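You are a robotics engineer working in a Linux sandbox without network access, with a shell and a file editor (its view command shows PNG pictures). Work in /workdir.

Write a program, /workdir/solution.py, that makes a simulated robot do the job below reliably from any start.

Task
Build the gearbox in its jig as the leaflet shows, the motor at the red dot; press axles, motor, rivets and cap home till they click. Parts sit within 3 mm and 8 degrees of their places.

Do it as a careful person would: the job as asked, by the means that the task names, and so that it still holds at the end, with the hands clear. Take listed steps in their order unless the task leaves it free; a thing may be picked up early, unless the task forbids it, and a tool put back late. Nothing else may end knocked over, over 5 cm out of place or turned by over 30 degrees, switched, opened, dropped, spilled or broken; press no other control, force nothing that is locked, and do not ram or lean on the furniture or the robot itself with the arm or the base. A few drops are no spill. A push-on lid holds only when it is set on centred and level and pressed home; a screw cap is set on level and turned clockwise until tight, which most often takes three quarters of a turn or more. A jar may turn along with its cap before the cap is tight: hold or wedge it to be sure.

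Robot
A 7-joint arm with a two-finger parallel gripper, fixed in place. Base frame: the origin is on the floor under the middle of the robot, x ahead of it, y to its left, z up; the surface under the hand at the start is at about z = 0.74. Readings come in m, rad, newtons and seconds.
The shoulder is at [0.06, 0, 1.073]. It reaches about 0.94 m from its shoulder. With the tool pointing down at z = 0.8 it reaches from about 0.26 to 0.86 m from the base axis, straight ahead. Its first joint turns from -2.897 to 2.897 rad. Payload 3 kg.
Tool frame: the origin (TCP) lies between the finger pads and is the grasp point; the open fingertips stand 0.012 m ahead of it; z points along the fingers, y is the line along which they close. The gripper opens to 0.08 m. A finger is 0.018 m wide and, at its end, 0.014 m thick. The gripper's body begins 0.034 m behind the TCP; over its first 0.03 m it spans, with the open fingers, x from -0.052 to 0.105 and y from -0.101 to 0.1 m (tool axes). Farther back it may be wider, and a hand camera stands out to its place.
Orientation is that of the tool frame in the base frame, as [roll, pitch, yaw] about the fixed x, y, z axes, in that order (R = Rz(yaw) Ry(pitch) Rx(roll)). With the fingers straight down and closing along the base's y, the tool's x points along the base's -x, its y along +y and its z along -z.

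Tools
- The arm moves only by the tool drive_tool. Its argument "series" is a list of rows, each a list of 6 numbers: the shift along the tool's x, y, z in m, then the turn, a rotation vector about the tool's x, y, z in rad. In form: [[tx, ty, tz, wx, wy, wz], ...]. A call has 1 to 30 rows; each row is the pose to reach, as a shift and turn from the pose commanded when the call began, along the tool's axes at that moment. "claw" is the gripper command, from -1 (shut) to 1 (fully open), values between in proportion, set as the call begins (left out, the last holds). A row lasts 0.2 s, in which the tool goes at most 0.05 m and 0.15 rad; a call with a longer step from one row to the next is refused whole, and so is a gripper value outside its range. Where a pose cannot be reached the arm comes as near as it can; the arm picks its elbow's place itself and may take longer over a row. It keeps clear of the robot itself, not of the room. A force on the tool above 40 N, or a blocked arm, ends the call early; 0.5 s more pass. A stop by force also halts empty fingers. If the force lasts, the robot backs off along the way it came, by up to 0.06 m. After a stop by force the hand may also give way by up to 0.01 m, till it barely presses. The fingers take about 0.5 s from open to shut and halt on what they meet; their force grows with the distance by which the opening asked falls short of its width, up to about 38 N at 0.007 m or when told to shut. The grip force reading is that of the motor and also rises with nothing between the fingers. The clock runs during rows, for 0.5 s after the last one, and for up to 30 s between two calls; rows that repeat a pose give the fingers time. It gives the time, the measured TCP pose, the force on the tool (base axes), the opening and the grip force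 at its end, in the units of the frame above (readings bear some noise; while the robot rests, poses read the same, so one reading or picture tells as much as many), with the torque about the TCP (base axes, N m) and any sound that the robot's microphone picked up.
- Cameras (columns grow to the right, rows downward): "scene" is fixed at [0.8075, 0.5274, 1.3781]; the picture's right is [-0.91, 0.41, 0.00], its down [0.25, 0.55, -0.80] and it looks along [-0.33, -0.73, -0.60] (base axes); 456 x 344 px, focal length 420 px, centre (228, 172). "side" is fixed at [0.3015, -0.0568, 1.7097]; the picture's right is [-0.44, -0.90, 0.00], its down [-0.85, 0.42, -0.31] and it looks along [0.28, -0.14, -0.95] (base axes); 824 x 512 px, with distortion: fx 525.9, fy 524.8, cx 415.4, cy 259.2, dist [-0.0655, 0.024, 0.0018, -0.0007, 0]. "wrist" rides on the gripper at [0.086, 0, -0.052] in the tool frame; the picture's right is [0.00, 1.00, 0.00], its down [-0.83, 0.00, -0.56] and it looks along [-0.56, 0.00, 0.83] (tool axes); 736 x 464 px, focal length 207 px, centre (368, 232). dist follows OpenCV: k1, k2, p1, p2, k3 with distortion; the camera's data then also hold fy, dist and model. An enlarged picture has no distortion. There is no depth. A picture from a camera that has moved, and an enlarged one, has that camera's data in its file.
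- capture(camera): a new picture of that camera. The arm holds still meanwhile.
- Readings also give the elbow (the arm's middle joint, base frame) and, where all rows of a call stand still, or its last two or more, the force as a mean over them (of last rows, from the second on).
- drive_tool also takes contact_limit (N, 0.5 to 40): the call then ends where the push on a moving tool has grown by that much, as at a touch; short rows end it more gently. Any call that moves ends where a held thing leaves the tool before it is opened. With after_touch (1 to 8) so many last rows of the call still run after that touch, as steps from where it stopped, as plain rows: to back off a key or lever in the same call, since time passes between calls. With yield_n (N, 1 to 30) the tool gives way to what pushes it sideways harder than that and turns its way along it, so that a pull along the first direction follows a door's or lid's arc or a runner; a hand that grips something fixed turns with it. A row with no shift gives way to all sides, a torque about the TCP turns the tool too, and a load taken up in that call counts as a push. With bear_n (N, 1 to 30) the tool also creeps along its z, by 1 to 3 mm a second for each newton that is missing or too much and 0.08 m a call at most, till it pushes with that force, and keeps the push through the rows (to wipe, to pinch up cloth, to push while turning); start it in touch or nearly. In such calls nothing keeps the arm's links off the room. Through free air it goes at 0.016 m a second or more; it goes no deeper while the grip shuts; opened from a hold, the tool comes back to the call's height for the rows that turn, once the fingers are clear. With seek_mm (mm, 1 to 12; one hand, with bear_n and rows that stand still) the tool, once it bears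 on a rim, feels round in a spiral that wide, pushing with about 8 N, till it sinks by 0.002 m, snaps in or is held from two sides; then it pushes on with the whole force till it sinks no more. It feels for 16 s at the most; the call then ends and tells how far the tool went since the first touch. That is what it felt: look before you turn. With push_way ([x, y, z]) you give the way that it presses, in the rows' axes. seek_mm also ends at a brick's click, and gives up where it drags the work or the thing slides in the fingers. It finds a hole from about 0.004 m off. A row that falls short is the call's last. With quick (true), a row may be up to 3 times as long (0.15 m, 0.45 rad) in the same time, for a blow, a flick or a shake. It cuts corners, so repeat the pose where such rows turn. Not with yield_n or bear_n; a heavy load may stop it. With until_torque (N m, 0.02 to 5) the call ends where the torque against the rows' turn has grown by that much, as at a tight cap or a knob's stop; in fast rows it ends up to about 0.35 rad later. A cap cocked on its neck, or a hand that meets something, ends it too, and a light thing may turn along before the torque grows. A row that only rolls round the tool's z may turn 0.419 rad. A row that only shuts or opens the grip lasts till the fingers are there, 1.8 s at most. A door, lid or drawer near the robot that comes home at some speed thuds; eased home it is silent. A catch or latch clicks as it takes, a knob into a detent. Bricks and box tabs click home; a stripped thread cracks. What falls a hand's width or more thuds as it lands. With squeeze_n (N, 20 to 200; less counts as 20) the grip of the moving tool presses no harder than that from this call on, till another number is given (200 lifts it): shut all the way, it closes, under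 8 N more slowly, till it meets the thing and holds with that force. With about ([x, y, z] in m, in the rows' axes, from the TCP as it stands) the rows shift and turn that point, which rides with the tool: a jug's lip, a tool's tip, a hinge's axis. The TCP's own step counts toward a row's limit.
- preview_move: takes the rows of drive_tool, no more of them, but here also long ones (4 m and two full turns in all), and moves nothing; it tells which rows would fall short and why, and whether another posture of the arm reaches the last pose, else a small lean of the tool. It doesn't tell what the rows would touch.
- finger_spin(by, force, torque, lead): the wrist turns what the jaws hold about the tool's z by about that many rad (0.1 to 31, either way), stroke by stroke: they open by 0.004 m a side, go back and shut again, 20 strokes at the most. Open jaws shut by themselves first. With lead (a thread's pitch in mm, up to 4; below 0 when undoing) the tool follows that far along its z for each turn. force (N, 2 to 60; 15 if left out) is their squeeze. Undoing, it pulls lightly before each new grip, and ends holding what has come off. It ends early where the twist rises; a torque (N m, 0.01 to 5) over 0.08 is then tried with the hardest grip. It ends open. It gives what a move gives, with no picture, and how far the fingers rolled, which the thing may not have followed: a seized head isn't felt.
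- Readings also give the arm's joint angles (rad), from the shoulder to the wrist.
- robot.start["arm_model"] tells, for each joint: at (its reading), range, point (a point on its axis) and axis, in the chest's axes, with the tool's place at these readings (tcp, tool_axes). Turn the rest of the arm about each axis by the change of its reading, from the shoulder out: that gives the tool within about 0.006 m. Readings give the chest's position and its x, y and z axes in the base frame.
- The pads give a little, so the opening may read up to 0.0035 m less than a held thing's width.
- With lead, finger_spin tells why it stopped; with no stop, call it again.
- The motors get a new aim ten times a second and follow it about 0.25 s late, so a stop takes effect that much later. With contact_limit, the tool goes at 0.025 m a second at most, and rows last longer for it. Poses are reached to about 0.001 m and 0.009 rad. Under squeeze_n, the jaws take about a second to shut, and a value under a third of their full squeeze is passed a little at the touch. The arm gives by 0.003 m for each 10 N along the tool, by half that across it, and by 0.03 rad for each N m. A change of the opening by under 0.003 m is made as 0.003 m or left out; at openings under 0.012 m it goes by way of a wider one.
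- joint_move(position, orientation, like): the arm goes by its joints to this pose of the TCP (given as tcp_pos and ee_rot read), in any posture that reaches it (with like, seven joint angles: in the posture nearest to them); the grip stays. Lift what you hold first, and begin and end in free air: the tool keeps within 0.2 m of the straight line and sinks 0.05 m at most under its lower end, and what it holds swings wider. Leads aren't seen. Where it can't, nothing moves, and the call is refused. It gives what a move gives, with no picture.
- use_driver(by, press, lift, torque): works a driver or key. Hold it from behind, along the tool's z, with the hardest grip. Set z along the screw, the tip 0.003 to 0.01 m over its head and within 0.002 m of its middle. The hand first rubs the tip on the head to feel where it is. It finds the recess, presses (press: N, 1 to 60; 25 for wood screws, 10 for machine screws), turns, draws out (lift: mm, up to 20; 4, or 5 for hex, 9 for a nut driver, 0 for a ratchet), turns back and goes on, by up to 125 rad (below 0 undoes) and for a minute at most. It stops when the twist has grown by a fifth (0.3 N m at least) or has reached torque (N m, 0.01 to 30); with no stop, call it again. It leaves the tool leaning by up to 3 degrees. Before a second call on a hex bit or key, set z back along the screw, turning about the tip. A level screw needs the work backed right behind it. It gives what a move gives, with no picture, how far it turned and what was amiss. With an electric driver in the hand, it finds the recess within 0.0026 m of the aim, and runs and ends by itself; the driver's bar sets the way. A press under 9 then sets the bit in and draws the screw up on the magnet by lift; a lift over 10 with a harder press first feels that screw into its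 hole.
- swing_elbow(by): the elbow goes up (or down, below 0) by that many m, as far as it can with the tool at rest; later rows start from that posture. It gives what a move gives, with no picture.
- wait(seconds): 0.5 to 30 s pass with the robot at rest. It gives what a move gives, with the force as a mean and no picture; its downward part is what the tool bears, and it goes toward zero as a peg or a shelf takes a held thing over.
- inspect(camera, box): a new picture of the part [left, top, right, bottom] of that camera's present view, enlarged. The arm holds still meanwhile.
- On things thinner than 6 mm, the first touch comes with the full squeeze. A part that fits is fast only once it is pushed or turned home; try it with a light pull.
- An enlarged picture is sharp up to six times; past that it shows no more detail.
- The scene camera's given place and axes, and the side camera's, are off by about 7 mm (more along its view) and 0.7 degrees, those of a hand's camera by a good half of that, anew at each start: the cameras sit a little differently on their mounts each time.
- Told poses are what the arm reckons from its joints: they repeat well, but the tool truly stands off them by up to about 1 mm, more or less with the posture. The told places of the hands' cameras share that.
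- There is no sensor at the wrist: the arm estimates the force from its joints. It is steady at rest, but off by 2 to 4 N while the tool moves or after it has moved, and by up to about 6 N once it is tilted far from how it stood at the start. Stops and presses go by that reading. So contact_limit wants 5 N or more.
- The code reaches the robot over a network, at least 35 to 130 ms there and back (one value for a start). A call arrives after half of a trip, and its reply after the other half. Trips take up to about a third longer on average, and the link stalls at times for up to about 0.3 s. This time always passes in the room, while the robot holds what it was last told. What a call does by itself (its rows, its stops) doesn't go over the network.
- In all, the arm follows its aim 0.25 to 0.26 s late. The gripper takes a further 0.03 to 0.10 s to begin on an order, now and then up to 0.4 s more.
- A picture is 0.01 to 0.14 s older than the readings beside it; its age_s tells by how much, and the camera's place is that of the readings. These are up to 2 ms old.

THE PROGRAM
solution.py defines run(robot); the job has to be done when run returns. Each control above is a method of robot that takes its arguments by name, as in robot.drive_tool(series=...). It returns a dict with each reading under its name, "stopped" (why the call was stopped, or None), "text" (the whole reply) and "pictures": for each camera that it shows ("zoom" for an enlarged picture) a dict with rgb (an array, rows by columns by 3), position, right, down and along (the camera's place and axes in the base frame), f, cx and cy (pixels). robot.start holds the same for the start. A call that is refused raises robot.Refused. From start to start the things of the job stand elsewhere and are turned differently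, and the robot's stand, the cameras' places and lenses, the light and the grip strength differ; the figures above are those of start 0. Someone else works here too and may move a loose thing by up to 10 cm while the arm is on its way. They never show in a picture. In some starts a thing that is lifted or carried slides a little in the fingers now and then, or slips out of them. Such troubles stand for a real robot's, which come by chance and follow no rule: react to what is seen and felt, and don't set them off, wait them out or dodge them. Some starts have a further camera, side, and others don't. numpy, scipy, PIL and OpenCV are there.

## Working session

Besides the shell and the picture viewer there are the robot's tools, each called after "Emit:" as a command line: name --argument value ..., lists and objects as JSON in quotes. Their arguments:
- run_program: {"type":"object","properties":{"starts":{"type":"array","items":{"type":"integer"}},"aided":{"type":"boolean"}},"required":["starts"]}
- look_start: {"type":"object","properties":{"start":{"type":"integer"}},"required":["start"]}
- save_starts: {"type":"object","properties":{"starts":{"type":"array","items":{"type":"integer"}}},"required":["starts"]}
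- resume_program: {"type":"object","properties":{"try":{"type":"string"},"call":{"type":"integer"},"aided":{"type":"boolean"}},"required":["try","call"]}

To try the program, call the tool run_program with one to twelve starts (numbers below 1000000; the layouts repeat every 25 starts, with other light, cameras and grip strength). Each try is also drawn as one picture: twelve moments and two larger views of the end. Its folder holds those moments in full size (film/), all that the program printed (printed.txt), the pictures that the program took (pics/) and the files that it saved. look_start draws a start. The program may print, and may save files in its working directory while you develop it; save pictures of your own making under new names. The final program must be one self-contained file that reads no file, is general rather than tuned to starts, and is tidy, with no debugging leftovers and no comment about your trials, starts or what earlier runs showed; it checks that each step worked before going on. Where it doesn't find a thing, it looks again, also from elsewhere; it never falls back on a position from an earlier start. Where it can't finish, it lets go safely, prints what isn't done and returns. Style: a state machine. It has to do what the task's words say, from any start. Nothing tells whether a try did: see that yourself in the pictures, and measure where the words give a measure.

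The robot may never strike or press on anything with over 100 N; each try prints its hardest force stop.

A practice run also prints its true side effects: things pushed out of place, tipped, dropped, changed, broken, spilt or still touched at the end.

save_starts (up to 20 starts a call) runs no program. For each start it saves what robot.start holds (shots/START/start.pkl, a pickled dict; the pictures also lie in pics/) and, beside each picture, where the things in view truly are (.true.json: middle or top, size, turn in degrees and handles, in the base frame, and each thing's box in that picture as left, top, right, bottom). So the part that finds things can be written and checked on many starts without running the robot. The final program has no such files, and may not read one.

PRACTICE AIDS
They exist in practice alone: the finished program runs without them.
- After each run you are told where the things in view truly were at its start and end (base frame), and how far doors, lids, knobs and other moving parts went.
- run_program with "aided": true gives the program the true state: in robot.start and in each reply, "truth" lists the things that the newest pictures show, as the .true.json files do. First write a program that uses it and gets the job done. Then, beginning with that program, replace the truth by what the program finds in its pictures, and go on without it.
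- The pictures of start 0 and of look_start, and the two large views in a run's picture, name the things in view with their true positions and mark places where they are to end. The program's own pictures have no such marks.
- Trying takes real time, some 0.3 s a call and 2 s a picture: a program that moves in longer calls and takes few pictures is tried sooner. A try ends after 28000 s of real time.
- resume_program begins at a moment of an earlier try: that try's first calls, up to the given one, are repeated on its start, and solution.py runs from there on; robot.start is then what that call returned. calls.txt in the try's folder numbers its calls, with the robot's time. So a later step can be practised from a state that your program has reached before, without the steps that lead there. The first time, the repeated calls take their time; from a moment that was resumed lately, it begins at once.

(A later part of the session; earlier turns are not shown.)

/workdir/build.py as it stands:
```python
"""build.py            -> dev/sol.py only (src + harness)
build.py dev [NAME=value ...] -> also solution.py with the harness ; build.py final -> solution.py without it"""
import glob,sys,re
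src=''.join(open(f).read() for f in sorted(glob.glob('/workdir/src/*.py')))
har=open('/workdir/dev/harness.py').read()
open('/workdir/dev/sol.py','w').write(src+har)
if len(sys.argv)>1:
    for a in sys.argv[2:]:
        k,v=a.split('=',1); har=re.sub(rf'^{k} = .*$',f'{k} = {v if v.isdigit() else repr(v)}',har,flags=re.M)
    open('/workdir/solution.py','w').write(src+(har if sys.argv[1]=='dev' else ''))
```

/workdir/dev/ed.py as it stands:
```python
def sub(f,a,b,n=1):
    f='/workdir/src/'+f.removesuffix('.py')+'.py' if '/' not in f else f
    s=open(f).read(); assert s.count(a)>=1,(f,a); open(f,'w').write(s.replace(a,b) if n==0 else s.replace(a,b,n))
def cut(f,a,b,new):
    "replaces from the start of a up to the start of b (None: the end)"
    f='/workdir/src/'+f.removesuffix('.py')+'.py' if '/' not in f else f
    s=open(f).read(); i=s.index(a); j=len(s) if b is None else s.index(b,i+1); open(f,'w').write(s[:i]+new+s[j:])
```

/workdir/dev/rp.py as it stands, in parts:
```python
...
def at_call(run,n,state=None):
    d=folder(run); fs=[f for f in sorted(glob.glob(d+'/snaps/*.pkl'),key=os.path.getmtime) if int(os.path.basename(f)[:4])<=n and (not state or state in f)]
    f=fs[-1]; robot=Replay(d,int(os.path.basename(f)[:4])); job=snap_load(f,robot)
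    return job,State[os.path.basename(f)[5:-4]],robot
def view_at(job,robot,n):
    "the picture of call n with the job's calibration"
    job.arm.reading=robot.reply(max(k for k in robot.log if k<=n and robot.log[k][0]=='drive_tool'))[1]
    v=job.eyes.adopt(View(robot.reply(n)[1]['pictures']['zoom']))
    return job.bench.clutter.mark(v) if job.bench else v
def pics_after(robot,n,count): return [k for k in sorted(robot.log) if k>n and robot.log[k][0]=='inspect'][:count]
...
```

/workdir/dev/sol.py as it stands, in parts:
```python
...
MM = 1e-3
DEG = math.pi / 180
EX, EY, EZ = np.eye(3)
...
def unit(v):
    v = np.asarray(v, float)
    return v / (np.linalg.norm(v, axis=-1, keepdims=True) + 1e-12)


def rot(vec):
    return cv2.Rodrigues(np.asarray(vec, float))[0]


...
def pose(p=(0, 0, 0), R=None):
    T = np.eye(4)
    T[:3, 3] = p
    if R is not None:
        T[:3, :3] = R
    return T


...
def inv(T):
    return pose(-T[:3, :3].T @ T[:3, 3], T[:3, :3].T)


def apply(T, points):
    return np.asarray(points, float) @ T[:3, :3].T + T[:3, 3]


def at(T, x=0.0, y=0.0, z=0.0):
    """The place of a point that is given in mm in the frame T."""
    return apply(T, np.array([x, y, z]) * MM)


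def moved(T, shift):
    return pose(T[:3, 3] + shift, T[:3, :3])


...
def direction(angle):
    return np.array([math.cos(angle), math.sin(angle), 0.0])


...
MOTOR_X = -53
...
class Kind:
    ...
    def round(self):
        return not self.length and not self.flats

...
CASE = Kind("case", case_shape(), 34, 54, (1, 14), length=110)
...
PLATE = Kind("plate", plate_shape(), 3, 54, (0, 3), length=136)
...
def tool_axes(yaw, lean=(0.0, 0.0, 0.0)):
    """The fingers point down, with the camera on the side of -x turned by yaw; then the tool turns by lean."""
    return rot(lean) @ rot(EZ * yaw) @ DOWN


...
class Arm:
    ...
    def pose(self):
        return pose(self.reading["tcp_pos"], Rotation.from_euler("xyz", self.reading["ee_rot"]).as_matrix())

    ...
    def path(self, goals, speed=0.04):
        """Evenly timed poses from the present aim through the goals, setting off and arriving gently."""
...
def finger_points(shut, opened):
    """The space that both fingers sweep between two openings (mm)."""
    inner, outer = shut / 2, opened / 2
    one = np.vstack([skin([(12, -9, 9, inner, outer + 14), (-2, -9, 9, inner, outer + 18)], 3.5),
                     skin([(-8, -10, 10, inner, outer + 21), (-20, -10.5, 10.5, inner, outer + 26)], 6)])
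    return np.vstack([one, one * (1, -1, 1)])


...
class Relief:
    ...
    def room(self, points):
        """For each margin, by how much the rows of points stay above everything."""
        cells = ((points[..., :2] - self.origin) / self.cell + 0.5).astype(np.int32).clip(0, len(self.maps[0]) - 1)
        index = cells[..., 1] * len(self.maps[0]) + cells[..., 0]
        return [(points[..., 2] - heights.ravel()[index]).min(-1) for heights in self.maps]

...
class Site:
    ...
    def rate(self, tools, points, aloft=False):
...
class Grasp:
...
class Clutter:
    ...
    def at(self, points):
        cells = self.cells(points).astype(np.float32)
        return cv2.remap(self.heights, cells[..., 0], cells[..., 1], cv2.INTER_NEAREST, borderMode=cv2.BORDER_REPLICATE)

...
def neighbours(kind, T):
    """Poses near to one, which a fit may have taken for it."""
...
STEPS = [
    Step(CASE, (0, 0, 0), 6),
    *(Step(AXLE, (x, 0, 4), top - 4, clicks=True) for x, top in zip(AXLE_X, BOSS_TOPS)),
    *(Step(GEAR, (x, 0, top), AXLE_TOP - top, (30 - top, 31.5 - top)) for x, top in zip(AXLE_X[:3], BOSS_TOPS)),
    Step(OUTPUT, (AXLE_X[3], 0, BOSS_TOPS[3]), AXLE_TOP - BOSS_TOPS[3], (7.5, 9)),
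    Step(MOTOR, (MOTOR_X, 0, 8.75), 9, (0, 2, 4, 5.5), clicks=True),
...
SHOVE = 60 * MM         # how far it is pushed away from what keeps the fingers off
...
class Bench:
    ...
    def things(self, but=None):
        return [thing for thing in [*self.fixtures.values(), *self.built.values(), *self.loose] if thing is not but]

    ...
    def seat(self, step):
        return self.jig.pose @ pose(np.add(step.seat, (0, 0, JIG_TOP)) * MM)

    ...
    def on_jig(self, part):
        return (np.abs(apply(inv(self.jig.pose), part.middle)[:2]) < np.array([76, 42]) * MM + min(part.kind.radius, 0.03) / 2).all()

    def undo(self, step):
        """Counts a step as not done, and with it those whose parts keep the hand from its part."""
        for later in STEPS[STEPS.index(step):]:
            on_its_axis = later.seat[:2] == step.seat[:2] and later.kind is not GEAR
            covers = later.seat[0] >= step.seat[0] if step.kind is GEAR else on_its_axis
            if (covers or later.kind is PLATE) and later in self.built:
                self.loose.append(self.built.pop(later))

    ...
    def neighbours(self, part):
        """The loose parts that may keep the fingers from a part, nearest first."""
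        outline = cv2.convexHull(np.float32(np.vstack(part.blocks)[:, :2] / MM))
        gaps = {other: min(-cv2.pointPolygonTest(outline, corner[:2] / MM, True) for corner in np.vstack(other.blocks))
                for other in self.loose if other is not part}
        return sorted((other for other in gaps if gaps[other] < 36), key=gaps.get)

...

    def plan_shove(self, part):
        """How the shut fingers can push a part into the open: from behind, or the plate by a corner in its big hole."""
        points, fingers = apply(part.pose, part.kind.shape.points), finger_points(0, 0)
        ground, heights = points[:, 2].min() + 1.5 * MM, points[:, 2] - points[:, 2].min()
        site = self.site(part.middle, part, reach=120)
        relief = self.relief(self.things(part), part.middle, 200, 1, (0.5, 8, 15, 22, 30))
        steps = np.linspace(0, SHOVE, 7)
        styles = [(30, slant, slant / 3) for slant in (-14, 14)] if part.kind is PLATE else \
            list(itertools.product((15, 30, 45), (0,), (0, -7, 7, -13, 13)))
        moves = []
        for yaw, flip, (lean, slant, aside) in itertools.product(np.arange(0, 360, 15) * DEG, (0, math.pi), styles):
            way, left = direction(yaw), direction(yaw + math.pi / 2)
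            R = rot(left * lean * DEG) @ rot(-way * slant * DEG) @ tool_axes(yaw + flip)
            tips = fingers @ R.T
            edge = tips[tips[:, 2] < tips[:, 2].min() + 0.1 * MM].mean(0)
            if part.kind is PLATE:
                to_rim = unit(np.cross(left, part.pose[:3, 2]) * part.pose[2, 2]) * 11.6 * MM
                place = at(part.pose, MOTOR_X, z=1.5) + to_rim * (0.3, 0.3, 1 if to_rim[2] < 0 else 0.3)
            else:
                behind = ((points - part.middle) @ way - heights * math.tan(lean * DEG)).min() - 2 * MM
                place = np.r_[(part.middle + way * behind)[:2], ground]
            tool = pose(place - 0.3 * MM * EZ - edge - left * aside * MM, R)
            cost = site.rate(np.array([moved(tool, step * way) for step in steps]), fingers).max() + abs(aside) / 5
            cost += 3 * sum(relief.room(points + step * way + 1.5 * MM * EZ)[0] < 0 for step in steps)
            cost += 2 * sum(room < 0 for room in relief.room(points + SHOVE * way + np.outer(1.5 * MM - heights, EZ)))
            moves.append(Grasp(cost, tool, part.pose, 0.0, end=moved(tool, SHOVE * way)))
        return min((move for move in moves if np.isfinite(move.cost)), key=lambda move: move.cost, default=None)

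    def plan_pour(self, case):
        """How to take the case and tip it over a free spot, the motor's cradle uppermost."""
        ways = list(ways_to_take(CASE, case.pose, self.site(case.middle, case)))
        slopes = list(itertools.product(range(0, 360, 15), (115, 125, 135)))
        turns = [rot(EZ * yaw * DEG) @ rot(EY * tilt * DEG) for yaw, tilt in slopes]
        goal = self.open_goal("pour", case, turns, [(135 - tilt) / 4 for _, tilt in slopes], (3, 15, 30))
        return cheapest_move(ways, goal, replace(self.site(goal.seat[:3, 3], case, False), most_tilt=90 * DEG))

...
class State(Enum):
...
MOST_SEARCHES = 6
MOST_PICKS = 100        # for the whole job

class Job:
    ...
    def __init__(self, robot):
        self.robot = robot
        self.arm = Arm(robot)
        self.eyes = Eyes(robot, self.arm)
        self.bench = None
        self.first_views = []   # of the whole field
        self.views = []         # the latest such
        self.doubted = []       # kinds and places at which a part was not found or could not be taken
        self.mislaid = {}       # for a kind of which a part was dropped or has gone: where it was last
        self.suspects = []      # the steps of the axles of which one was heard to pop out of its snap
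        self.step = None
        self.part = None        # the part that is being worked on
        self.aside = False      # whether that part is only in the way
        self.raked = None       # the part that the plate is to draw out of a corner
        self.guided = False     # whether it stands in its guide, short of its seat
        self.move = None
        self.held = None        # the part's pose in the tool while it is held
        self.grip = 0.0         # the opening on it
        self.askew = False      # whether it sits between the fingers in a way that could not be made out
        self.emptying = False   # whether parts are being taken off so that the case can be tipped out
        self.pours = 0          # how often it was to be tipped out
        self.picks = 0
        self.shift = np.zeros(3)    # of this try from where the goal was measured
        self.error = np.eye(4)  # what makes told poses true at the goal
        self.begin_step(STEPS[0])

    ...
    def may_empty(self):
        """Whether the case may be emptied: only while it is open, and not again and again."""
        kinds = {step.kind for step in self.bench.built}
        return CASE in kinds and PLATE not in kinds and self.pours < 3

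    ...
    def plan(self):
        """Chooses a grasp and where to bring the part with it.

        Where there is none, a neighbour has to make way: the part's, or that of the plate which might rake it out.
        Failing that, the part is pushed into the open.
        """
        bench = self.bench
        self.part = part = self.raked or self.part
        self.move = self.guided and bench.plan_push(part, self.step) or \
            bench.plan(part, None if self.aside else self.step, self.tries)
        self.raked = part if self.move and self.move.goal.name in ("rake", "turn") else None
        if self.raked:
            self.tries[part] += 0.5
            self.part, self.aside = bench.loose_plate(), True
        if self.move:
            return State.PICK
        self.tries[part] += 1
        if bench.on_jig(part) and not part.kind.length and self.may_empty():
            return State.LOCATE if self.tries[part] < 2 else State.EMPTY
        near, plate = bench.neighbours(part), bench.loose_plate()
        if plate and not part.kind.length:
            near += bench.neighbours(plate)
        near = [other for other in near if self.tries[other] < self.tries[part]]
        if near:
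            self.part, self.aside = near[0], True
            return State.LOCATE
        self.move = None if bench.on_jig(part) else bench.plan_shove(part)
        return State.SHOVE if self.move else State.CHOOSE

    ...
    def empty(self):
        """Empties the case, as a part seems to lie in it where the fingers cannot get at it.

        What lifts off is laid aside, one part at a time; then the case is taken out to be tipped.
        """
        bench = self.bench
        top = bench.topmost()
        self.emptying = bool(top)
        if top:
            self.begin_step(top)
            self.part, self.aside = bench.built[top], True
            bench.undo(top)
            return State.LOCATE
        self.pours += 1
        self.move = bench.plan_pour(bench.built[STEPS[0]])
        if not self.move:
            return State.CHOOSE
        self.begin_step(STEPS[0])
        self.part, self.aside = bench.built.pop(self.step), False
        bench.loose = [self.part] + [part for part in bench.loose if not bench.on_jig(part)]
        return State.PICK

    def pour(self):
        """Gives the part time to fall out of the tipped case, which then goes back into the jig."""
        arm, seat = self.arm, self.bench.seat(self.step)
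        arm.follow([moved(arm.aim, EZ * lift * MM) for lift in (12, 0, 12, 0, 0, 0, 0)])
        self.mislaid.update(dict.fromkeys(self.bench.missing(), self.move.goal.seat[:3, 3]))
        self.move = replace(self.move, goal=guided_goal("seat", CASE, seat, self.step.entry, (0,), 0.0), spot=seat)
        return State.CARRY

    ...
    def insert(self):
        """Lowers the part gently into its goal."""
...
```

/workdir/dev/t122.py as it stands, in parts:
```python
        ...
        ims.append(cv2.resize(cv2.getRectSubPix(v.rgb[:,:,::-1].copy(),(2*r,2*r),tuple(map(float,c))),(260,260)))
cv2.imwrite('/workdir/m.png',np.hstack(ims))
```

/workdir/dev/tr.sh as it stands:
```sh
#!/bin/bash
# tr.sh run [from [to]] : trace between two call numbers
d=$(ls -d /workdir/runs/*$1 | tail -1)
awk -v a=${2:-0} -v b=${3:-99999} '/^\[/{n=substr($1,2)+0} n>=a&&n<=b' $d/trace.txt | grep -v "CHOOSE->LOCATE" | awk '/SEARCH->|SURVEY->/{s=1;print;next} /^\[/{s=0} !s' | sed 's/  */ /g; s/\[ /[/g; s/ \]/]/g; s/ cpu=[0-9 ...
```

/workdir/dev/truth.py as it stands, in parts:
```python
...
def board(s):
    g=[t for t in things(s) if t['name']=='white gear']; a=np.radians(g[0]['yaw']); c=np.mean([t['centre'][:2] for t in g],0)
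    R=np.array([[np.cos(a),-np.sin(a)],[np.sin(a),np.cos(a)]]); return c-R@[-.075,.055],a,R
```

Emit:
run_program --starts '[603,605,609,610,615,620]'

```text
start 603: the program ran to its end; ended at 1832 s after 1012 calls; force stops 0; side effects: none; picture: runs/052_start603/film.png
truly, at the start (base frame, m): grey gear case middle [0.379, 0.345, 0.757], turned -10.0 degrees; white gear middle [0.656, 0.511, 0.758], turned -45.0 degrees; white gear middle [0.691, 0.476, 0.758], turned -45.0 degrees; white gear middle [0.727, 0.44, 0.758], turned -45.0 degrees; orange output gear middle [0.747, 0.378, 0.762], turned 11.0 degrees; long red sleeve middle [0.458, 0.604, 0.748], turned 175.0 degrees; middle yellow sleeve middle [0.817, 0.296, 0.752], turned -142.0 degrees; short blue sleeve middle [0.582, 0.112, 0.744], turned 4.0 degrees; blue top plate middle [0.666, 0.21, 0.75], turned -45.0 degrees; black feed roller middle [0.465, 0.208, 0.746], turned 39.0 degrees; small motor middle [0.492, 0.475, 0.757], turned 159.0 degrees; black push rivet middle [0.858, 0.25, 0.745], turned 83.0 degrees; black push rivet middle [0.798, 0.194, 0.745], turned -28.0 degrees; black push rivet middle [0.537, 0.184, 0.745], turned -39.0 degrees; black push rivet middle [0.494, 0.268, 0.745], turned 44.0 degrees; green shaft cap middle [0.559, 0.271, 0.744], turned 20.0 degrees
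truly, at the end (base frame, m): grey gear case middle [0.44, 0.508, 0.765], turned -45.0 degrees; white gear middle [0.419, 0.529, 0.762], turned 14.0 degrees; white gear middle [0.436, 0.512, 0.766], turned -7.0 degrees; white gear middle [0.453, 0.495, 0.77], turned 23.0 degrees; orange output gear middle [0.47, 0.478, 0.786], turned 26.0 degrees; long red sleeve middle [0.419, 0.529, 0.773], turned -124.0 degrees; middle yellow sleeve middle [0.436, 0.512, 0.775], turned -48.0 degrees; short blue sleeve middle [0.453, 0.495, 0.777], turned 94.0 degrees; blue top plate middle [0.44, 0.508, 0.783], turned -45.0 degrees; black feed roller middle [0.47, 0.478, 0.791], turned 54.0 degrees; steel axle middle [0.453, 0.495, 0.769], turned 15.0 degrees; small motor middle [0.403, 0.545, 0.772], turned 132.0 degrees; black push rivet middle [0.382, 0.535, 0.784], turned -149.0 degrees; black push rivet middle [0.498, 0.48, 0.784], turned 0.0 degrees; black push rivet middle [0.468, 0.45, 0.784], turned -67.0 degrees; black push rivet middle [0.412, 0.565, 0.784], turned 106.0 degrees
The gearbox is built.
built 20 cpu 300 MB 320 {'SEARCH': 11, 'LOCATE': 41, 'PICK': 40, 'PRESS': 10}

start 605: the program ran to its end; ended at 1207 s after 597 calls; force stops 0; side effects: none; picture: runs/052_start605/film.png
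truly, at the start (base frame, m): grey gear case middle [0.47, 0.316, 0.757], turned -161.0 degrees; white gear middle [0.616, 0.548, 0.758], turned -46.0 degrees; white gear middle [0.651, 0.513, 0.758], turned -46.0 degrees; white gear middle [0.686, 0.477, 0.758], turned -46.0 degrees; orange output gear middle [0.754, 0.435, 0.762], turned -21.0 degrees; long red sleeve middle [0.743, 0.301, 0.754], turned -149.0 degrees; middle yellow sleeve middle [0.677, 0.385, 0.752], turned 136.0 degrees; short blue sleeve middle [0.43, 0.512, 0.752], turned -142.0 degrees; blue top plate middle [0.615, 0.185, 0.75], turned -44.0 degrees; black feed roller middle [0.599, 0.44, 0.752], turned -48.0 degrees; small motor middle [0.582, 0.49, 0.754], turned -73.0 degrees; black push rivet middle [0.39, 0.244, 0.745], turned -47.0 degrees; black push rivet middle [0.457, 0.488, 0.753], turned -42.0 degrees; black push rivet middle [0.604, 0.307, 0.745], turned -162.0 degrees; black push rivet middle [0.327, 0.398, 0.745], turned 44.0 degrees; green shaft cap middle [0.677, 0.241, 0.744], turned 129.0 degrees
truly, at the end (base frame, m): grey gear case middle [0.495, 0.323, 0.76], turned 137.0 degrees; white gear middle [0.616, 0.548, 0.758], turned -46.0 degrees; white gear middle [0.651, 0.512, 0.758], turned -46.0 degrees; white gear middle [0.686, 0.477, 0.758], turned -46.0 degrees; orange output gear middle [0.754, 0.435, 0.762], turned -21.0 degrees; long red sleeve middle [0.743, 0.301, 0.754], turned -149.0 degrees; middle yellow sleeve middle [0.677, 0.384, 0.752], turned 136.0 degrees; short blue sleeve middle [0.261, 0.481, 0.744], turned -103.0 degrees; blue top plate middle [0.615, 0.185, 0.75], turned -44.0 degrees; black feed roller middle [0.599, 0.44, 0.752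], turned -48.0 degrees; steel axle middle [0.48, 0.476, 0.741], turned 105.0 degrees; small motor middle [0.582, 0.49, 0.754], turned -73.0 degrees; black push rivet middle [0.39, 0.244, 0.745], turned -47.0 degrees; black push rivet middle [0.166, 0.532, 0.745], turned -90.0 degrees; black push rivet middle [0.604, 0.307, 0.745], turned -162.0 degrees; black push rivet middle [0.327, 0.398, 0.745], turned 44.0 degrees
Not built in: case, axle, white gear, white gear, white gear, output gear, motor, red sleeve, yellow sleeve, blue sleeve, plate, rivet, rivet, rivet, rivet, roller, cap
built 3 cpu 396 MB 338 {'SEARCH': 15, 'LOCATE': 42, 'PICK': 12, 'PRESS': 3}

start 609: the program ran to its end; ended at 1240 s after 744 calls; force stops 0; side effects: none; picture: runs/052_start609/film.png
truly, at the start (base frame, m): grey gear case middle [0.464, 0.002, 0.757], turned 43.0 degrees; white gear middle [0.775, -0.002, 0.758], turned -90.0 degrees; white gear middle [0.775, -0.052, 0.758], turned -90.0 degrees; white gear middle [0.775, -0.102, 0.758], turned -90.0 degrees; orange output gear middle [0.754, -0.189, 0.762], turned 112.0 degrees; long red sleeve middle [0.829, 0.167, 0.748], turned -61.0 degrees; middle yellow sleeve middle [0.639, -0.335, 0.746], turned -90.0 degrees; short blue sleeve middle [0.529, 0.105, 0.744], turned -28.0 degrees; blue top plate middle [0.452, -0.194, 0.75], turned -98.0 degrees; black feed roller middle [0.723, -0.276, 0.752], turned -83.0 degrees; small motor middle [0.726, 0.034, 0.752], turned 90.0 degrees; black push rivet middle [0.567, -0.289, 0.745], turned -7.0 degrees; black push rivet middle [0.528, -0.195, 0.745], turned 155.0 degrees; black push rivet middle [0.478, -0.292, 0.745], turned -83.0 degrees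; black push rivet middle [0.778, 0.12, 0.745], turned -102.0 degrees; green shaft cap middle [0.707, 0.08, 0.744], turned 60.0 degrees
truly, at the end (base frame, m): grey gear case middle [0.62, 0.148, 0.765], turned -90.0 degrees; white gear middle [0.62, 0.178, 0.762], turned -44.0 degrees; white gear middle [0.62, 0.154, 0.766], turned -44.0 degrees; white gear middle [0.62, 0.13, 0.77], turned -30.0 degrees; orange output gear middle [0.621, 0.105, 0.787], turned 142.0 degrees; long red sleeve middle [0.62, 0.178, 0.773], turned 96.0 degrees; middle yellow sleeve middle [0.62, 0.154, 0.775], turned 60.0 degrees; blue top plate middle [0.621, 0.147, 0.783], turned -90.0 degrees; black feed roller middle [0.621, 0.105, 0.791], turned -30.0 degrees; steel axle middle [0.62, 0.13, 0.769], turned -44.0 degrees; small motor middle [0.62, 0.201, 0.772], turned -88.0 degrees; black push rivet middle [0.599, 0.087, 0.784], turned -105.0 degrees; black push rivet middle [0.641, 0.208, 0.784], turned 9.0 degrees; black push rivet middle [0.641, 0.087, 0.784], turned -80.0 degrees; black push rivet middle [0.599, 0.208, 0.784], turned -153.0 degrees; green shaft cap middle [0.621, 0.105, 0.802], turned 60.0 degrees
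The gearbox is built.
built 20 cpu 212 MB 317 {'SEARCH': 3, 'LOCATE': 30, 'PICK': 34, 'PRESS': 10}

start 610: the program ran to its end; ended at 1501 s after 757 calls; force stops 0; side effects: none; picture: runs/052_start610/film.png
truly, at the start (base frame, m): grey gear case middle [0.9, 0.278, 0.757], turned 50.0 degrees; white gear middle [0.656, 0.511, 0.758], turned -45.0 degrees; white gear middle [0.691, 0.476, 0.758], turned -45.0 degrees; white gear middle [0.727, 0.44, 0.758], turned -45.0 degrees; orange output gear middle [0.745, 0.355, 0.762], turned 40.0 degrees; long red sleeve middle [0.56, 0.538, 0.748], turned 144.0 degrees; middle yellow sleeve middle [0.495, 0.197, 0.746], turned 33.0 degrees; short blue sleeve middle [0.502, 0.372, 0.744], turned 133.0 degrees; blue top plate middle [0.655, 0.181, 0.75], turned -22.0 degrees; black feed roller middle [0.55, 0.311, 0.746], turned -81.0 degrees; small motor middle [0.54, 0.503, 0.748], turned 44.0 degrees; black push rivet middle [0.596, 0.6, 0.745], turned 25.0 degrees; black push rivet middle [0.774, 0.316, 0.751], turned -36.0 degrees; black push rivet middle [0.599, 0.362, 0.746], turned -99.0 degrees; black push rivet middle [0.493, 0.589, 0.745], turned -123.0 degrees; green shaft cap middle [0.803, 0.284, 0.75], turned -153.0 degrees
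truly, at the end (base frame, m): grey gear case middle [0.44, 0.508, 0.765], turned -45.0 degrees; white gear middle [0.655, 0.511, 0.758], turned -45.0 degrees; white gear middle [0.691, 0.475, 0.758], turned -45.0 degrees; white gear middle [0.726, 0.44, 0.758], turned -45.0 degrees; orange output gear middle [0.745, 0.355, 0.762], turned 40.0 degrees; long red sleeve middle [0.56, 0.538, 0.748], turned 144.0 degrees; middle yellow sleeve middle [0.495, 0.197, 0.746], turned 33.0 degrees; short blue sleeve middle [0.502, 0.372, 0.744], turned 133.0 degrees; blue top plate middle [0.655, 0.181, 0.75], turned -22.0 degrees; black feed roller middle [0.55, 0.311, 0.746], turned -81.0 degrees; steel axle middle [0.476, 0.488, 0.753], turned 93.0 degrees; steel axle middle [0.419, 0.529, 0.769], turned -15.0 degrees; steel axle middle [0.436, 0.512, 0.769], turned 15.0 degrees; small motor middle [0.57, 0.502, 0.748], turned 32.0 degrees; black push rivet middle [0.596, 0.6, 0.745], turned 25.0 degrees; black push rivet middle [0.774, 0.317, 0.751], turned 53.0 degrees
Not built in: axle, white gear, white gear, white gear, output gear, motor, red sleeve, yellow sleeve, blue sleeve, plate, rivet, rivet, rivet, rivet, roller, cap
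built 4 cpu 405 MB 356 {'SEARCH': 15, 'LOCATE': 51, 'PICK': 17, 'PRESS': 3}

start 615: the program ran to its end; ended at 2466 s after 1404 calls; force stops 0; side effects: none; picture: runs/052_start615/film.png
truly, at the start (base frame, m): grey gear case middle [0.49, 0.358, 0.757], turned -167.0 degrees; white gear middle [0.656, 0.582, 0.758], turned -45.0 degrees; white gear middle [0.691, 0.546, 0.758], turned -45.0 degrees; white gear middle [0.727, 0.511, 0.758], turned -45.0 degrees; orange output gear middle [0.82, 0.416, 0.762], turned 11.0 degrees; long red sleeve middle [0.577, 0.406, 0.748], turned -52.0 degrees; middle yellow sleeve middle [0.745, 0.419, 0.752], turned 108.0 degrees; short blue sleeve middle [0.421, 0.451, 0.744], turned -61.0 degrees; blue top plate middle [0.638, 0.267, 0.75], turned -49.0 degrees; black feed roller middle [0.694, 0.305, 0.746], turned -39.0 degrees; small motor middle [0.569, 0.549, 0.751], turned 135.0 degrees; black push rivet middle [0.663, 0.238, 0.754], turned 26.0 degrees; black push rivet middle [0.789, 0.247, 0.745], turned -82.0 degrees; black push rivet middle [0.666, 0.119, 0.745], turned 48.0 degrees; black push rivet middle [0.678, 0.472, 0.751], turned -83.0 degrees; green shaft cap middle [0.622, 0.385, 0.744], turned 73.0 degrees
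truly, at the end (base frame, m): grey gear case middle [0.44, 0.579, 0.765], turned -45.0 degrees; white gear middle [0.419, 0.6, 0.762], turned 17.0 degrees; white gear middle [0.436, 0.583, 0.766], turned 30.0 degrees; white gear middle [0.453, 0.566, 0.77], turned 22.0 degrees; orange output gear middle [0.47, 0.549, 0.787], turned 7.0 degrees; long red sleeve middle [0.419, 0.6, 0.773], turned 79.0 degrees; middle yellow sleeve middle [0.436, 0.583, 0.775], turned 93.0 degrees; short blue sleeve middle [0.453, 0.566, 0.777], turned -96.0 degrees; blue top plate middle [0.44, 0.579, 0.783], turned -45.0 degrees; black feed roller middle [0.469, 0.549, 0.791], turned -24.0 degrees; steel axle middle [0.453, 0.566, 0.769], turned -1.0 degrees; small motor middle [0.403, 0.616, 0.772], turned 135.0 degrees; black push rivet middle [0.412, 0.636, 0.784], turned -108.0 degrees; black push rivet middle [0.468, 0.521, 0.784], turned -30.0 degrees; black push rivet middle [0.498, 0.55, 0.784], turned -30.0 degrees; black push rivet middle [0.383, 0.607, 0.784], turned -165.0 degrees
The gearbox is built.
built 20 cpu 435 MB 332 {'SEARCH': 19, 'LOCATE': 57, 'PICK': 54, 'PRESS': 10}

start 620: the program ran to its end; ended at 1675 s after 840 calls; force stops 1, the hardest at 48 N; side effects: none; picture: runs/052_start620/film.png
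truly, at the start (base frame, m): grey gear case middle [0.342, 0.427, 0.757], turned 2.0 degrees; white gear middle [0.172, 0.785, 0.758], turned 0.0 degrees; white gear middle [0.222, 0.785, 0.758], turned 0.0 degrees; white gear middle [0.272, 0.785, 0.758], turned 0.0 degrees; orange output gear middle [0.358, 0.778, 0.762], turned -158.0 degrees; long red sleeve middle [0.06, 0.695, 0.748], turned -84.0 degrees; middle yellow sleeve middle [0.409, 0.697, 0.752], turned 68.0 degrees; short blue sleeve middle [0.307, 0.619, 0.744], turned 84.0 degrees; blue top plate middle [0.366, 0.557, 0.75], turned -1.0 degrees; black feed roller middle [0.396, 0.732, 0.752], turned -80.0 degrees; small motor middle [0.113, 0.686, 0.748], turned 167.0 degrees; black push rivet middle [0.49, 0.665, 0.745], turned 33.0 degrees; black push rivet middle [0.096, 0.804, 0.745], turned -2.0 degrees; black push rivet middle [0.482, 0.609, 0.745], turned -69.0 degrees; green shaft cap middle [0.471, 0.507, 0.744], turned 149.0 degrees; grease pot middle [-0.032, 0.77, 0.761], turned 12.0 degrees
truly, at the end (base frame, m): grey gear case middle [0.003, 0.62, 0.765], turned 0.0 degrees; white gear middle [0.172, 0.785, 0.758], turned 0.0 degrees; white gear middle [0.222, 0.785, 0.758], turned 0.0 degrees; white gear middle [0.272, 0.785, 0.758], turned 0.0 degrees; orange output gear middle [0.358, 0.778, 0.762], turned -158.0 degrees; long red sleeve middle [0.06, 0.695, 0.748], turned -84.0 degrees; middle yellow sleeve middle [0.409, 0.697, 0.752], turned 68.0 degrees; short blue sleeve middle [0.307, 0.619, 0.744], turned 84.0 degrees; blue top plate middle [0.366, 0.557, 0.75], turned -1.0 degrees; black feed roller middle [0.396, 0.732, 0.752], turned -80.0 degrees; steel axle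 middle [-0.027, 0.62, 0.769], turned 30.0 degrees; small motor middle [0.113, 0.686, 0.748], turned 167.0 degrees; black push rivet middle [0.49, 0.665, 0.745], turned 33.0 degrees; black push rivet middle [0.096, 0.804, 0.745], turned -2.0 degrees; black push rivet middle [0.482, 0.609, 0.745], turned -69.0 degrees; green shaft cap middle [0.471, 0.507, 0.744], turned 149.0 degrees
Not built in: axle, white gear, white gear, white gear, output gear, motor, red sleeve, yellow sleeve, blue sleeve, plate, rivet, rivet, rivet, rivet, roller, cap
built 4 cpu 427 MB 345 {'SEARCH': 21, 'LOCATE': 56, 'PICK': 11, 'PRESS': 3}
```

```bash
cd /workdir; for s in 605 610 620; do python dev/an.py 052_start$s | cut -c1-1500; done
```

```text
== 052_start605 
22 blue sleeve: L22(.87 t0) upright3.3,0/0 
37 rivet: L37(.84 t90) lying11.2,0/0 
52 case: L52(.74 t0) seat0.1,0/0 CARRY63>SEARCH INJECT63 SEARCH68 L86(.76 t0) seat0.1,0/0 
106 axle: L106(.71 t0) seat0.0,0/0 P14 * L129(.70 t0) seat0.0,0/0 P15 * L153(.67 t0) seat0.0,0/0 P12 * L179(.71 t0) seat0.0,0/0 CARRY190>SEARCH INJECT190 SEARCH195 L213(.85 t90) noplan L217(.86 t90) noplan L221(.87 t90) noplan L225(.87 t90) noplan L229( t90)>CHOOSE L229(.39 t90)>CHOOSE L233(.74 t75)>SEARCH SEARCH237 L255(.86 t90) noplan L262(.86 t90) noplan L266(.87 t90) noplan L270(.87 t90) noplan L274( t90)>CHOOSE L274(.32 t60)>CHOOSE L279(.53 t90)>CHOOSE L283(.25 t60)>SEARCH SEARCH288 CARRY295>SEARCH INJECT295 SEARCH300 
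334 case: L334(.77 t20) seat3.8,20/0 pick339>LOCATE[met=0.81 row 19: the for gap=59.7] L344(.76 t20) seat4.3,21/4 
364 axle: L364(.87 t90) noplan L368(.86 t90) noplan L372(.86 t90) noplan L376(.86 t90) noplan L380( t90)>SEARCH SEARCH380 L398(.87 t90) noplan L402(.87 t90) noplan L406(.86 t90) noplan L410(.87 t90) noplan L414( t90)>CHOOSE L414(.39 t90)>CHOOSE L419(.58 t60)>CHOOSE L423(.25 t60)>SEARCH SEARCH427 L446(.24 t60)>CHOOSE L450(.34 t75)>CHOOSE L454(.34 t60)>CHOOSE L458(.52 t90)>SEARCH SEARCH463 CARRY473>SEARCH INJECT473 SEARCH478 SEARCH503 SEARCH521 SEARCH539 SEARCH557 SEARCH578 SEARCH596
== 052_start610 
26 case: L26(.75 t0) aside12.2,16/16 CARRY38>SEARCH INJECT38 SEARCH43 L61(.76 t0) seat0.5,4/4 CARRY72>SEARCH SEARCH74 L92(.79 t6) seat0.6,5/2 
112 axle: L112(.70 t0) seat0.0,0/0 CARRY123>SEARCH SEARCH125 L143(.81 t90) noplan L147(.81 t90) noplan CARRY159>SEARCH INJECT159 SEARCH164 
182 case: L182(.77 t16) seat2.6,16/0 
205 axle: L205(.32 t90)>SEARCH SEARCH209 L230(.67 t92) noplan L234(.64 t90) noplan CARRY246>SEARCH INJECT246 SEARCH251 L269(.75 t90) noplan 
273 case: L273(.78 t3) upright3.2,1/3 
288 axle: L288(.10 t90)>SEARCH SEARCH292 
326 case: L326(.73 t0) seat0.1,0/0 
350 axle: L350(.72 t0) seat0.0,0/0 P13 * L373(.66 t0) seat0.0,0/0 P16 * L396(.71 t0) seat0.0,0/0 CARRY407>SEARCH SEARCH409 L427(.79 t90) noplan L431(.78 t90) noplan CARRY442>SEARCH INJECT442 SEARCH447 
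472 case: L472(.75 t0) seat0.2,0/0 
492 axle: L492(.11 t90)>SEARCH SEARCH496 L514(.75 t90) noplan 
518 motor: L518(.72 t90) lying9.5,4/4 pick522>LOCATE[met=0.27 gap=26.4] L524(.24 t90)>SEARCH SEARCH528 
546 axle: L546(.81 t60) holder5.4,12/48 L565(.73 t0) seat0.0,0/0 P17 * L588(.66 t90) noplan L592(.72 t90) noplan L596(.72 t90) noplan L600(.74 t90) noplan L604( t90)>SEARCH SEARCH604 L622(.45 t75)>CHOOSE L627(.41 t90)>CHOOSE L632(.37 t90)>CHOOSE L637(.40 t90)>SEARCH SEARCH641 L659(.53 t90)>CHOOSE L663(.26 t60)>CHOOSE L668(.30 t60)>CHOOSE L673(.68 t60)>SEARCH SEARCH678 L696(.60 t60)>CHOOSE L700(.30 t90)>CHOOSE L704(.29 t90)>CHOOSE L708(.28 t60)>SEARCH SEARCH713 L732(.39 t60)>CHOOSE L736(.73 t90) noplan L740(.71 t90) noplan L744(.71 t90) noplan L748(.70 t90) noplan L752( t90)>CHOOSE L752(.52 t60)>CHOOSE L756( t90)>FINISH
== 052_start620 
34 case: L34(.76 t0) seat0.2,0/0 
54 axle: L54(.71 t0) seat0.0,0/0 P15 * L77(.69 t0) seat0.0,0/0 P15 * L100(.70 t0) seat0.0,0/0 P15 * L123(.69 t0) seat0.0,0/0 CARRY134>SEARCH INJECT134 SEARCH139 L157(.42 t60)>CHOOSE L161(.70 t90)>CHOOSE L165(.40 t60)>CHOOSE L169(.37 t90)>SEARCH SEARCH173 L191(.48 t90)>CHOOSE L195(.56 t90)>CHOOSE L199(.16 t60)>CHOOSE L204(.41 t75)>SEARCH SEARCH208 CARRY217>SEARCH THUD217 INJECT217 SEARCH222 SEARCH254 
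289 case: L289(.41 t1)>SEARCH SEARCH293 L328(.49 t6) seat0.9,9/4 A340(h.52 d4.8 r3 g.73) SEARCH348 
366 axle: L366(.39 t90)>CHOOSE L370(.52 t90)>CHOOSE L375(.40 t60)>CHOOSE L380(.34 t90)>SEARCH SEARCH385 L403(.44 t90)>CHOOSE L407(.70 t60)>CHOOSE L412(.27 t60)>CHOOSE L416(.50 t90)>SEARCH SEARCH420 SEARCH439 L457(.33 t90)>CHOOSE L461(.44 t60)>CHOOSE L466(.41 t75)>CHOOSE L470(.27 t90)>SEARCH SEARCH474 L492(.27 t75)>CHOOSE L496(.43 t90)>CHOOSE L500(.27 t60)>CHOOSE L505(.65 t60)>SEARCH SEARCH509 INJECT516 
530 case: L530(.23 t50)>SEARCH SEARCH534 SEARCH568 L604(.74 t0) seat0.4,0/0 SEARCH624 
642 axle: L642(.25 t90)>CHOOSE L646(.31 t90)>CHOOSE L651(.44 t90)>CHOOSE L655(.32 t75)>SEARCH SEARCH659 L677(.33 t90)>CHOOSE L681(.48 t90)>CHOOSE L685(.53 t60)>CHOOSE L689(.28 t60)>SEARCH SEARCH694 L716(.36 t90)>CHOOSE L720(.75 t60)>CHOOSE L724(.38 t60)>CHOOSE L728(.35 t75)>SEARCH SEARCH732 L750(.37 t90)>CHOOSE L754(.27 t60)>SEARCH SEARCH758 L776(.44 t90)>CHOOSE L780(.66 t60)>CHOOSE L784(.50 t90)>CHOOSE L788(.31 t60)>SEARCH SEARCH792 L810(.29 t90)>CHOOSE L814(.28 t90)>CHOOSE L818(.51 t60)>CHOOSE L823(.55 t75) lying12.6,0/15 pick827>LOCATE[met=0.39 gap=9.9] L835(.31 t75)>SEARCH SEARCH839
```

```bash
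cd /workdir && for a in "605 213 213" "610 143 143" "610 230 230" "610 269 269" "610 427 427" "610 514 514" "610 588 588" "620 139 139" "620 161 161"; do set -- $a; W=100 dev/tr.sh 052_start$1 $2 $3 | grep LOCATE-; done; cd dev; cat > t124.py <<'E'
from t29 import *
ims=[]
for a in sys.argv[1:]:
    run,n=a.split(':'); run='052_start'+run if len(run)==3 else run; n=int(n)
    job,st,robot=at_call(run,n,'LOCATE'); vs=[view_at(job,robot,k) for k in pics_after(robot,robot.n,2)]
    im=cv2.resize(vs[0].rgb[:,:,::-1].copy(),(460,290)); cv2.putText(im,a,(5,20),0,0.6,(0,255,255),2); ims.append(im)
while len(ims)%3: ims.append(ims[0]*0)
cv2.imwrite('/workdir/m.png',np.vstack([np.hstack(ims[i:i+3]) for i in range(0,len(ims),3)]))
E
python t124.py 605:213 610:143 610:230 610:269 610:427 610:514 610:588 620:161 620:157
```

```text
[213] LOCATE->PLAN axle b=[-168.42 -92.86 1.52] t90 t=352
[143] LOCATE->PLAN axle b=[-259.31 -80.94 12.16] t90 t=272
[230] LOCATE->PLAN axle b=[-253.11 -95.44 12.56] t92 t=445
[269] LOCATE->PLAN axle b=[-247.39 -92.81 14.72] t90 t=530
[427] LOCATE->PLAN axle b=[-246.57 -93.94 12.46] t90 t=816
[514] LOCATE->PLAN axle b=[-234.79 -88.56 12.38] t90 t=985
[588] LOCATE->PLAN axle b=[-235.17 -88.72 13.06] t90 t=1127
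[161] LOCATE->CHOOSE axle b=[-39.55 -44.61 3.34] t90 t=283
```

View /workdir/m.png

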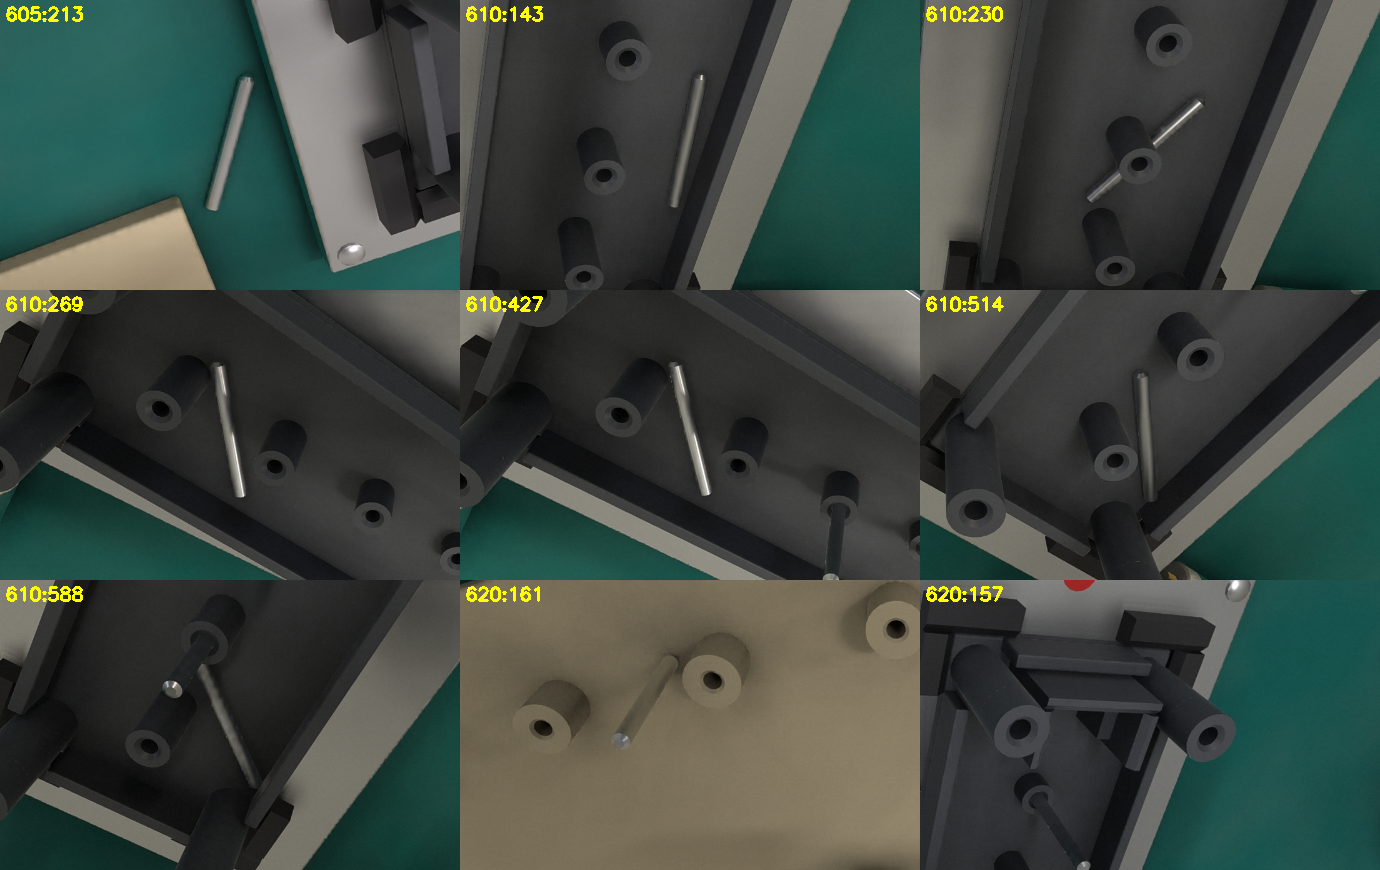

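```bash
cd /workdir/dev; cat t107.py; cat > t125.py <<'E'
from dims import *
job,st,robot=at_call('052_start605',217,'PLAN'); p=job.part; b=job.bench; B=inv(b.board.pose)
print(np.round(apply(B,[at(p.pose),at(p.pose,z=33)])/MM,1), np.round(apply(B,b.jig.pose[:3,3])/MM,1), b.on_jig(p), b.plan_shove(p), b.neighbours(p))
E
python t125.py
```

```text
"how often a part that rests at a random place near the fixtures has no plan"
from rp import *
run,call,N=sys.argv[1],int(sys.argv[2]),int(sys.argv[3])
job,_,_=at_call(run,call,'LOCATE'); b=job.bench; rng=np.random.default_rng(int(call))
b.loose=[p for p in b.loose if p.kind is not PLATE]
rel=b.relief(b.things(),at(b.field,-100,-100),400,1,(0.1,))
H=rel.maps[0]
def height(P):
    c=((P[:,:2]-rel.origin)/rel.cell+0.5).astype(int); return H[c[:,1],c[:,0]]
cases=[(AXLE,90),(GEAR,0),(GEAR,180),(OUTPUT,0),(OUTPUT,117),(MOTOR,90),(SLEEVES[0],90),(SLEEVES[2],0),(RIVET,90),(RIVET,180),(ROLLER,0),(ROLLER,90),(CAP,0),(CAP,180),(CAP,90),(PLATE,0),(PLATE,180)]
for kind,tilt in cases[int(sys.argv[4])::2]:
    bad=[];n=0;t0=time.time()
    while n<N:
        xy=rng.uniform((-400,-220),(150,80)); spot=at(b.field,*xy)
        T=about_middle(kind,spot,rot(EZ*rng.uniform(0,6.28))@rot(EY*tilt*DEG))
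        P=apply(T,np.vstack([kind.shape.corners,kind.shape.points if hasattr(kind.shape,'points') and kind.length else kind.shape.corners]))
        if kind.length: P=apply(T,np.array([(x,y,0) for x in range(-68,69,4) for y in range(-27,28,3)])*MM)
        h=height(np.vstack([P,spot]))
        if np.ptp(h)>0.2*MM or h.max()>b.floor+9*MM: continue
        T[2,3]+=h.max()-apply(T,kind.shape.corners)[:,2].min(); p=Thing(kind,T)
        if b.on_jig(p): continue
        n+=1; b.loose.append(p)
        step=next(s for s in STEPS if s.kind is kind); keep=b.built; b.built={s:keep.get(s) or Thing(s.kind,b.seat(s)) for s in STEPS[:STEPS.index(step)]}
        m=b.plan(p,step,Counter()); b.loose.remove(p); b.built=keep
        if not m: bad.append((*np.round(xy).astype(int).tolist(),int(heading(inv(b.field)@T)/DEG)))
    print(kind.name,tilt,f'{len(bad)}/{N}',bad[:8],f'{time.time()-t0:.0f}s',flush=True)
[[-176.5 -107.2    1.5]
 [-160.3  -78.5    1.5]] [-268.7 -100.3    0.1] False None []
```

```bash
cd /workdir && cat > /tmp/e1.py <<'E'
import sys; sys.path.insert(0,'/workdir/dev')
from ed import *
cut('i_bench','''    def plan_shove(self, part):''','''    def plan_pour(self, case):''','''    def shove_starts(self, part):
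        """Ways to push a part with the shut fingers, which lean over it: the direction, the tool's pose, a cost.

        They go behind a small part with their wide or their narrow side, and into the plate's big hole with a corner.
        """
        points, fingers = apply(part.pose, part.kind.shape.points), finger_points(0, 0)
        ground = points[:, 2].min()
        styles = ((0, 30, -14), (0, 30, 14)) if part.kind is PLATE else ((0, 15, 0), (0, 30, 0), (0, 45, 0), (90, 10, 0))
        for yaw, flip, (turn, lean, slant) in itertools.product(range(0, 360, 15), (0, 180), styles):
            way, left = direction(yaw * DEG), direction((yaw + 90) * DEG)
            R = rot(left * lean * DEG) @ rot(-way * slant * DEG) @ tool_axes((yaw + flip + turn) * DEG)
            tips = fingers @ R.T
            edge = tips[tips[:, 2] < tips[:, 2].min() + 0.1 * MM].mean(0)
            if part.kind is PLATE:
                to_rim = unit(np.cross(left, part.pose[:3, 2]) * part.pose[2, 2]) * 11.6 * MM
                place = at(part.pose, MOTOR_X, z=1.2) + to_rim * (0.3, 0.3, 1 if to_rim[2] < 0 else 0.3)
                yield way, pose(place - edge - left * slant / 3 * MM, R), 0.0
                continue
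            behind = ((points - part.middle) @ way - (points[:, 2] - ground) * math.tan(lean * DEG)).min() - 2 * MM
            place = np.r_[(part.middle + way * behind)[:2], ground + 1.2 * MM]
            for aside in np.linspace(-1, 1, 9) * (8 if turn else 13):
                yield way, pose(place - edge + left * aside * MM, R), abs(aside) / 5

    def plan_shove(self, part):
        """How the shut fingers can push a part into the open, where they cannot take it as it lies."""
        points, fingers = apply(part.pose, part.kind.shape.points) + 1.5 * MM * EZ, finger_points(0, 0)
        footprint = np.column_stack([points[:, :2], np.full(len(points), points[:, 2].min())])
        site = self.site(part.middle, part, reach=120)
        relief = self.relief(self.things(part), part.middle, 200, 1, (0.5, 8, 15, 22, 30))
        moves = []
        for way, tool, cost in self.shove_starts(part):
            shifts = np.outer(np.linspace(0, SHOVE, 7), way)
            tools = np.array([moved(tool, shift) for shift in shifts])
            count = np.argmin(np.r_[np.isfinite(site.fingers(tools, fingers)), False])
            if count > 2:
                cost += 3 * (relief.room(points + shifts[:count, None])[0] < 0).sum() + 0.5 * (len(shifts) - count)
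                cost += 2 * sum(room < 0 for room in relief.room(footprint + shifts[count - 1]))
                moves.append(Grasp(cost, tool, part.pose, 0.0, end=tools[count - 1]))
        best = None
        for move in sorted(moves, key=lambda move: move.cost):
            if not best or move.cost < best.cost:
                move.cost += site.rate(np.array([move.tool, move.end]), fingers).max()
                best = move if move.cost < (best.cost if best else np.inf) else best
        return best

''')
sub('i_bench','''    def undo(self, step):''','''    def in_case(self, part):
        inside = (np.abs(apply(inv(self.jig.pose), part.middle)[:2]) < np.array([68, 27]) * MM).all()
        return inside and STEPS[0] in self.built

    def undo(self, step):''')
sub('j_job','''        if bench.on_jig(part) and not part.kind.length and self.may_empty():''','''        if bench.in_case(part) and not part.kind.length and self.may_empty():''')
sub('j_job','''        self.move = None if bench.on_jig(part) else bench.plan_shove(part)''','''        self.move = None if bench.in_case(part) or part.kind is CASE else bench.plan_shove(part)''')
sub('j_job','''        self.pours += 1
        self.move = bench.plan_pour(bench.built[STEPS[0]])
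        if not self.move:
            return State.CHOOSE
''','''        self.move = bench.plan_pour(bench.built[STEPS[0]])
        if not self.move:
            self.pours = MOST_POURS
            return State.CHOOSE
''')
sub('j_job','''        arm, seat = self.arm, self.bench.seat(self.step)
''','''        arm, seat = self.arm, self.bench.seat(self.step)
        self.pours += 1
''')
sub('j_job','''self.pours < 3''','''self.pours < MOST_POURS''')
sub('j_job','''MOST_PICKS = 100 ''','''MOST_POURS = 3
MOST_PICKS = 100 ''')
sub('j_job','''# how often it was to be tipped out''','''# how often it was tipped out''')
E
python /tmp/e1.py && python build.py && cd dev && cat > t125.py <<'E'
from dims import *
for run,n in (('052_start605',217),('050_start512',880),('047_start403',None)):
    if n is None: continue
    job,st,robot=at_call(run,n,'PLAN'); p=job.part; b=job.bench; B=inv(b.board.pose)
    t=time.time(); m=b.plan_shove(p); tips=apply(B@m.tool,finger_points(0,0))/MM; low=tips[tips[:,2]<tips[:,2].min()+.1]
    print(round(m.cost,1),'edge',np.round(low[[0,-1]],1).tolist(),'way',np.round(B[:3,:3]@(m.end-m.tool)[:3,3]/MM,1),round(time.time()-t,1),'s')
E
python t125.py
```

```text
4.6 edge [[-177.6, -76.0, 1.2], [-159.6, -75.8, 1.2]] way [  0.8 -60.   -0. ] 0.4 s
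3.2 edge [[-138.1, -88.5, 7.5], [-138.1, -88.5, 7.5]] way [ 30. -52.  -0.] 0.2 s
```

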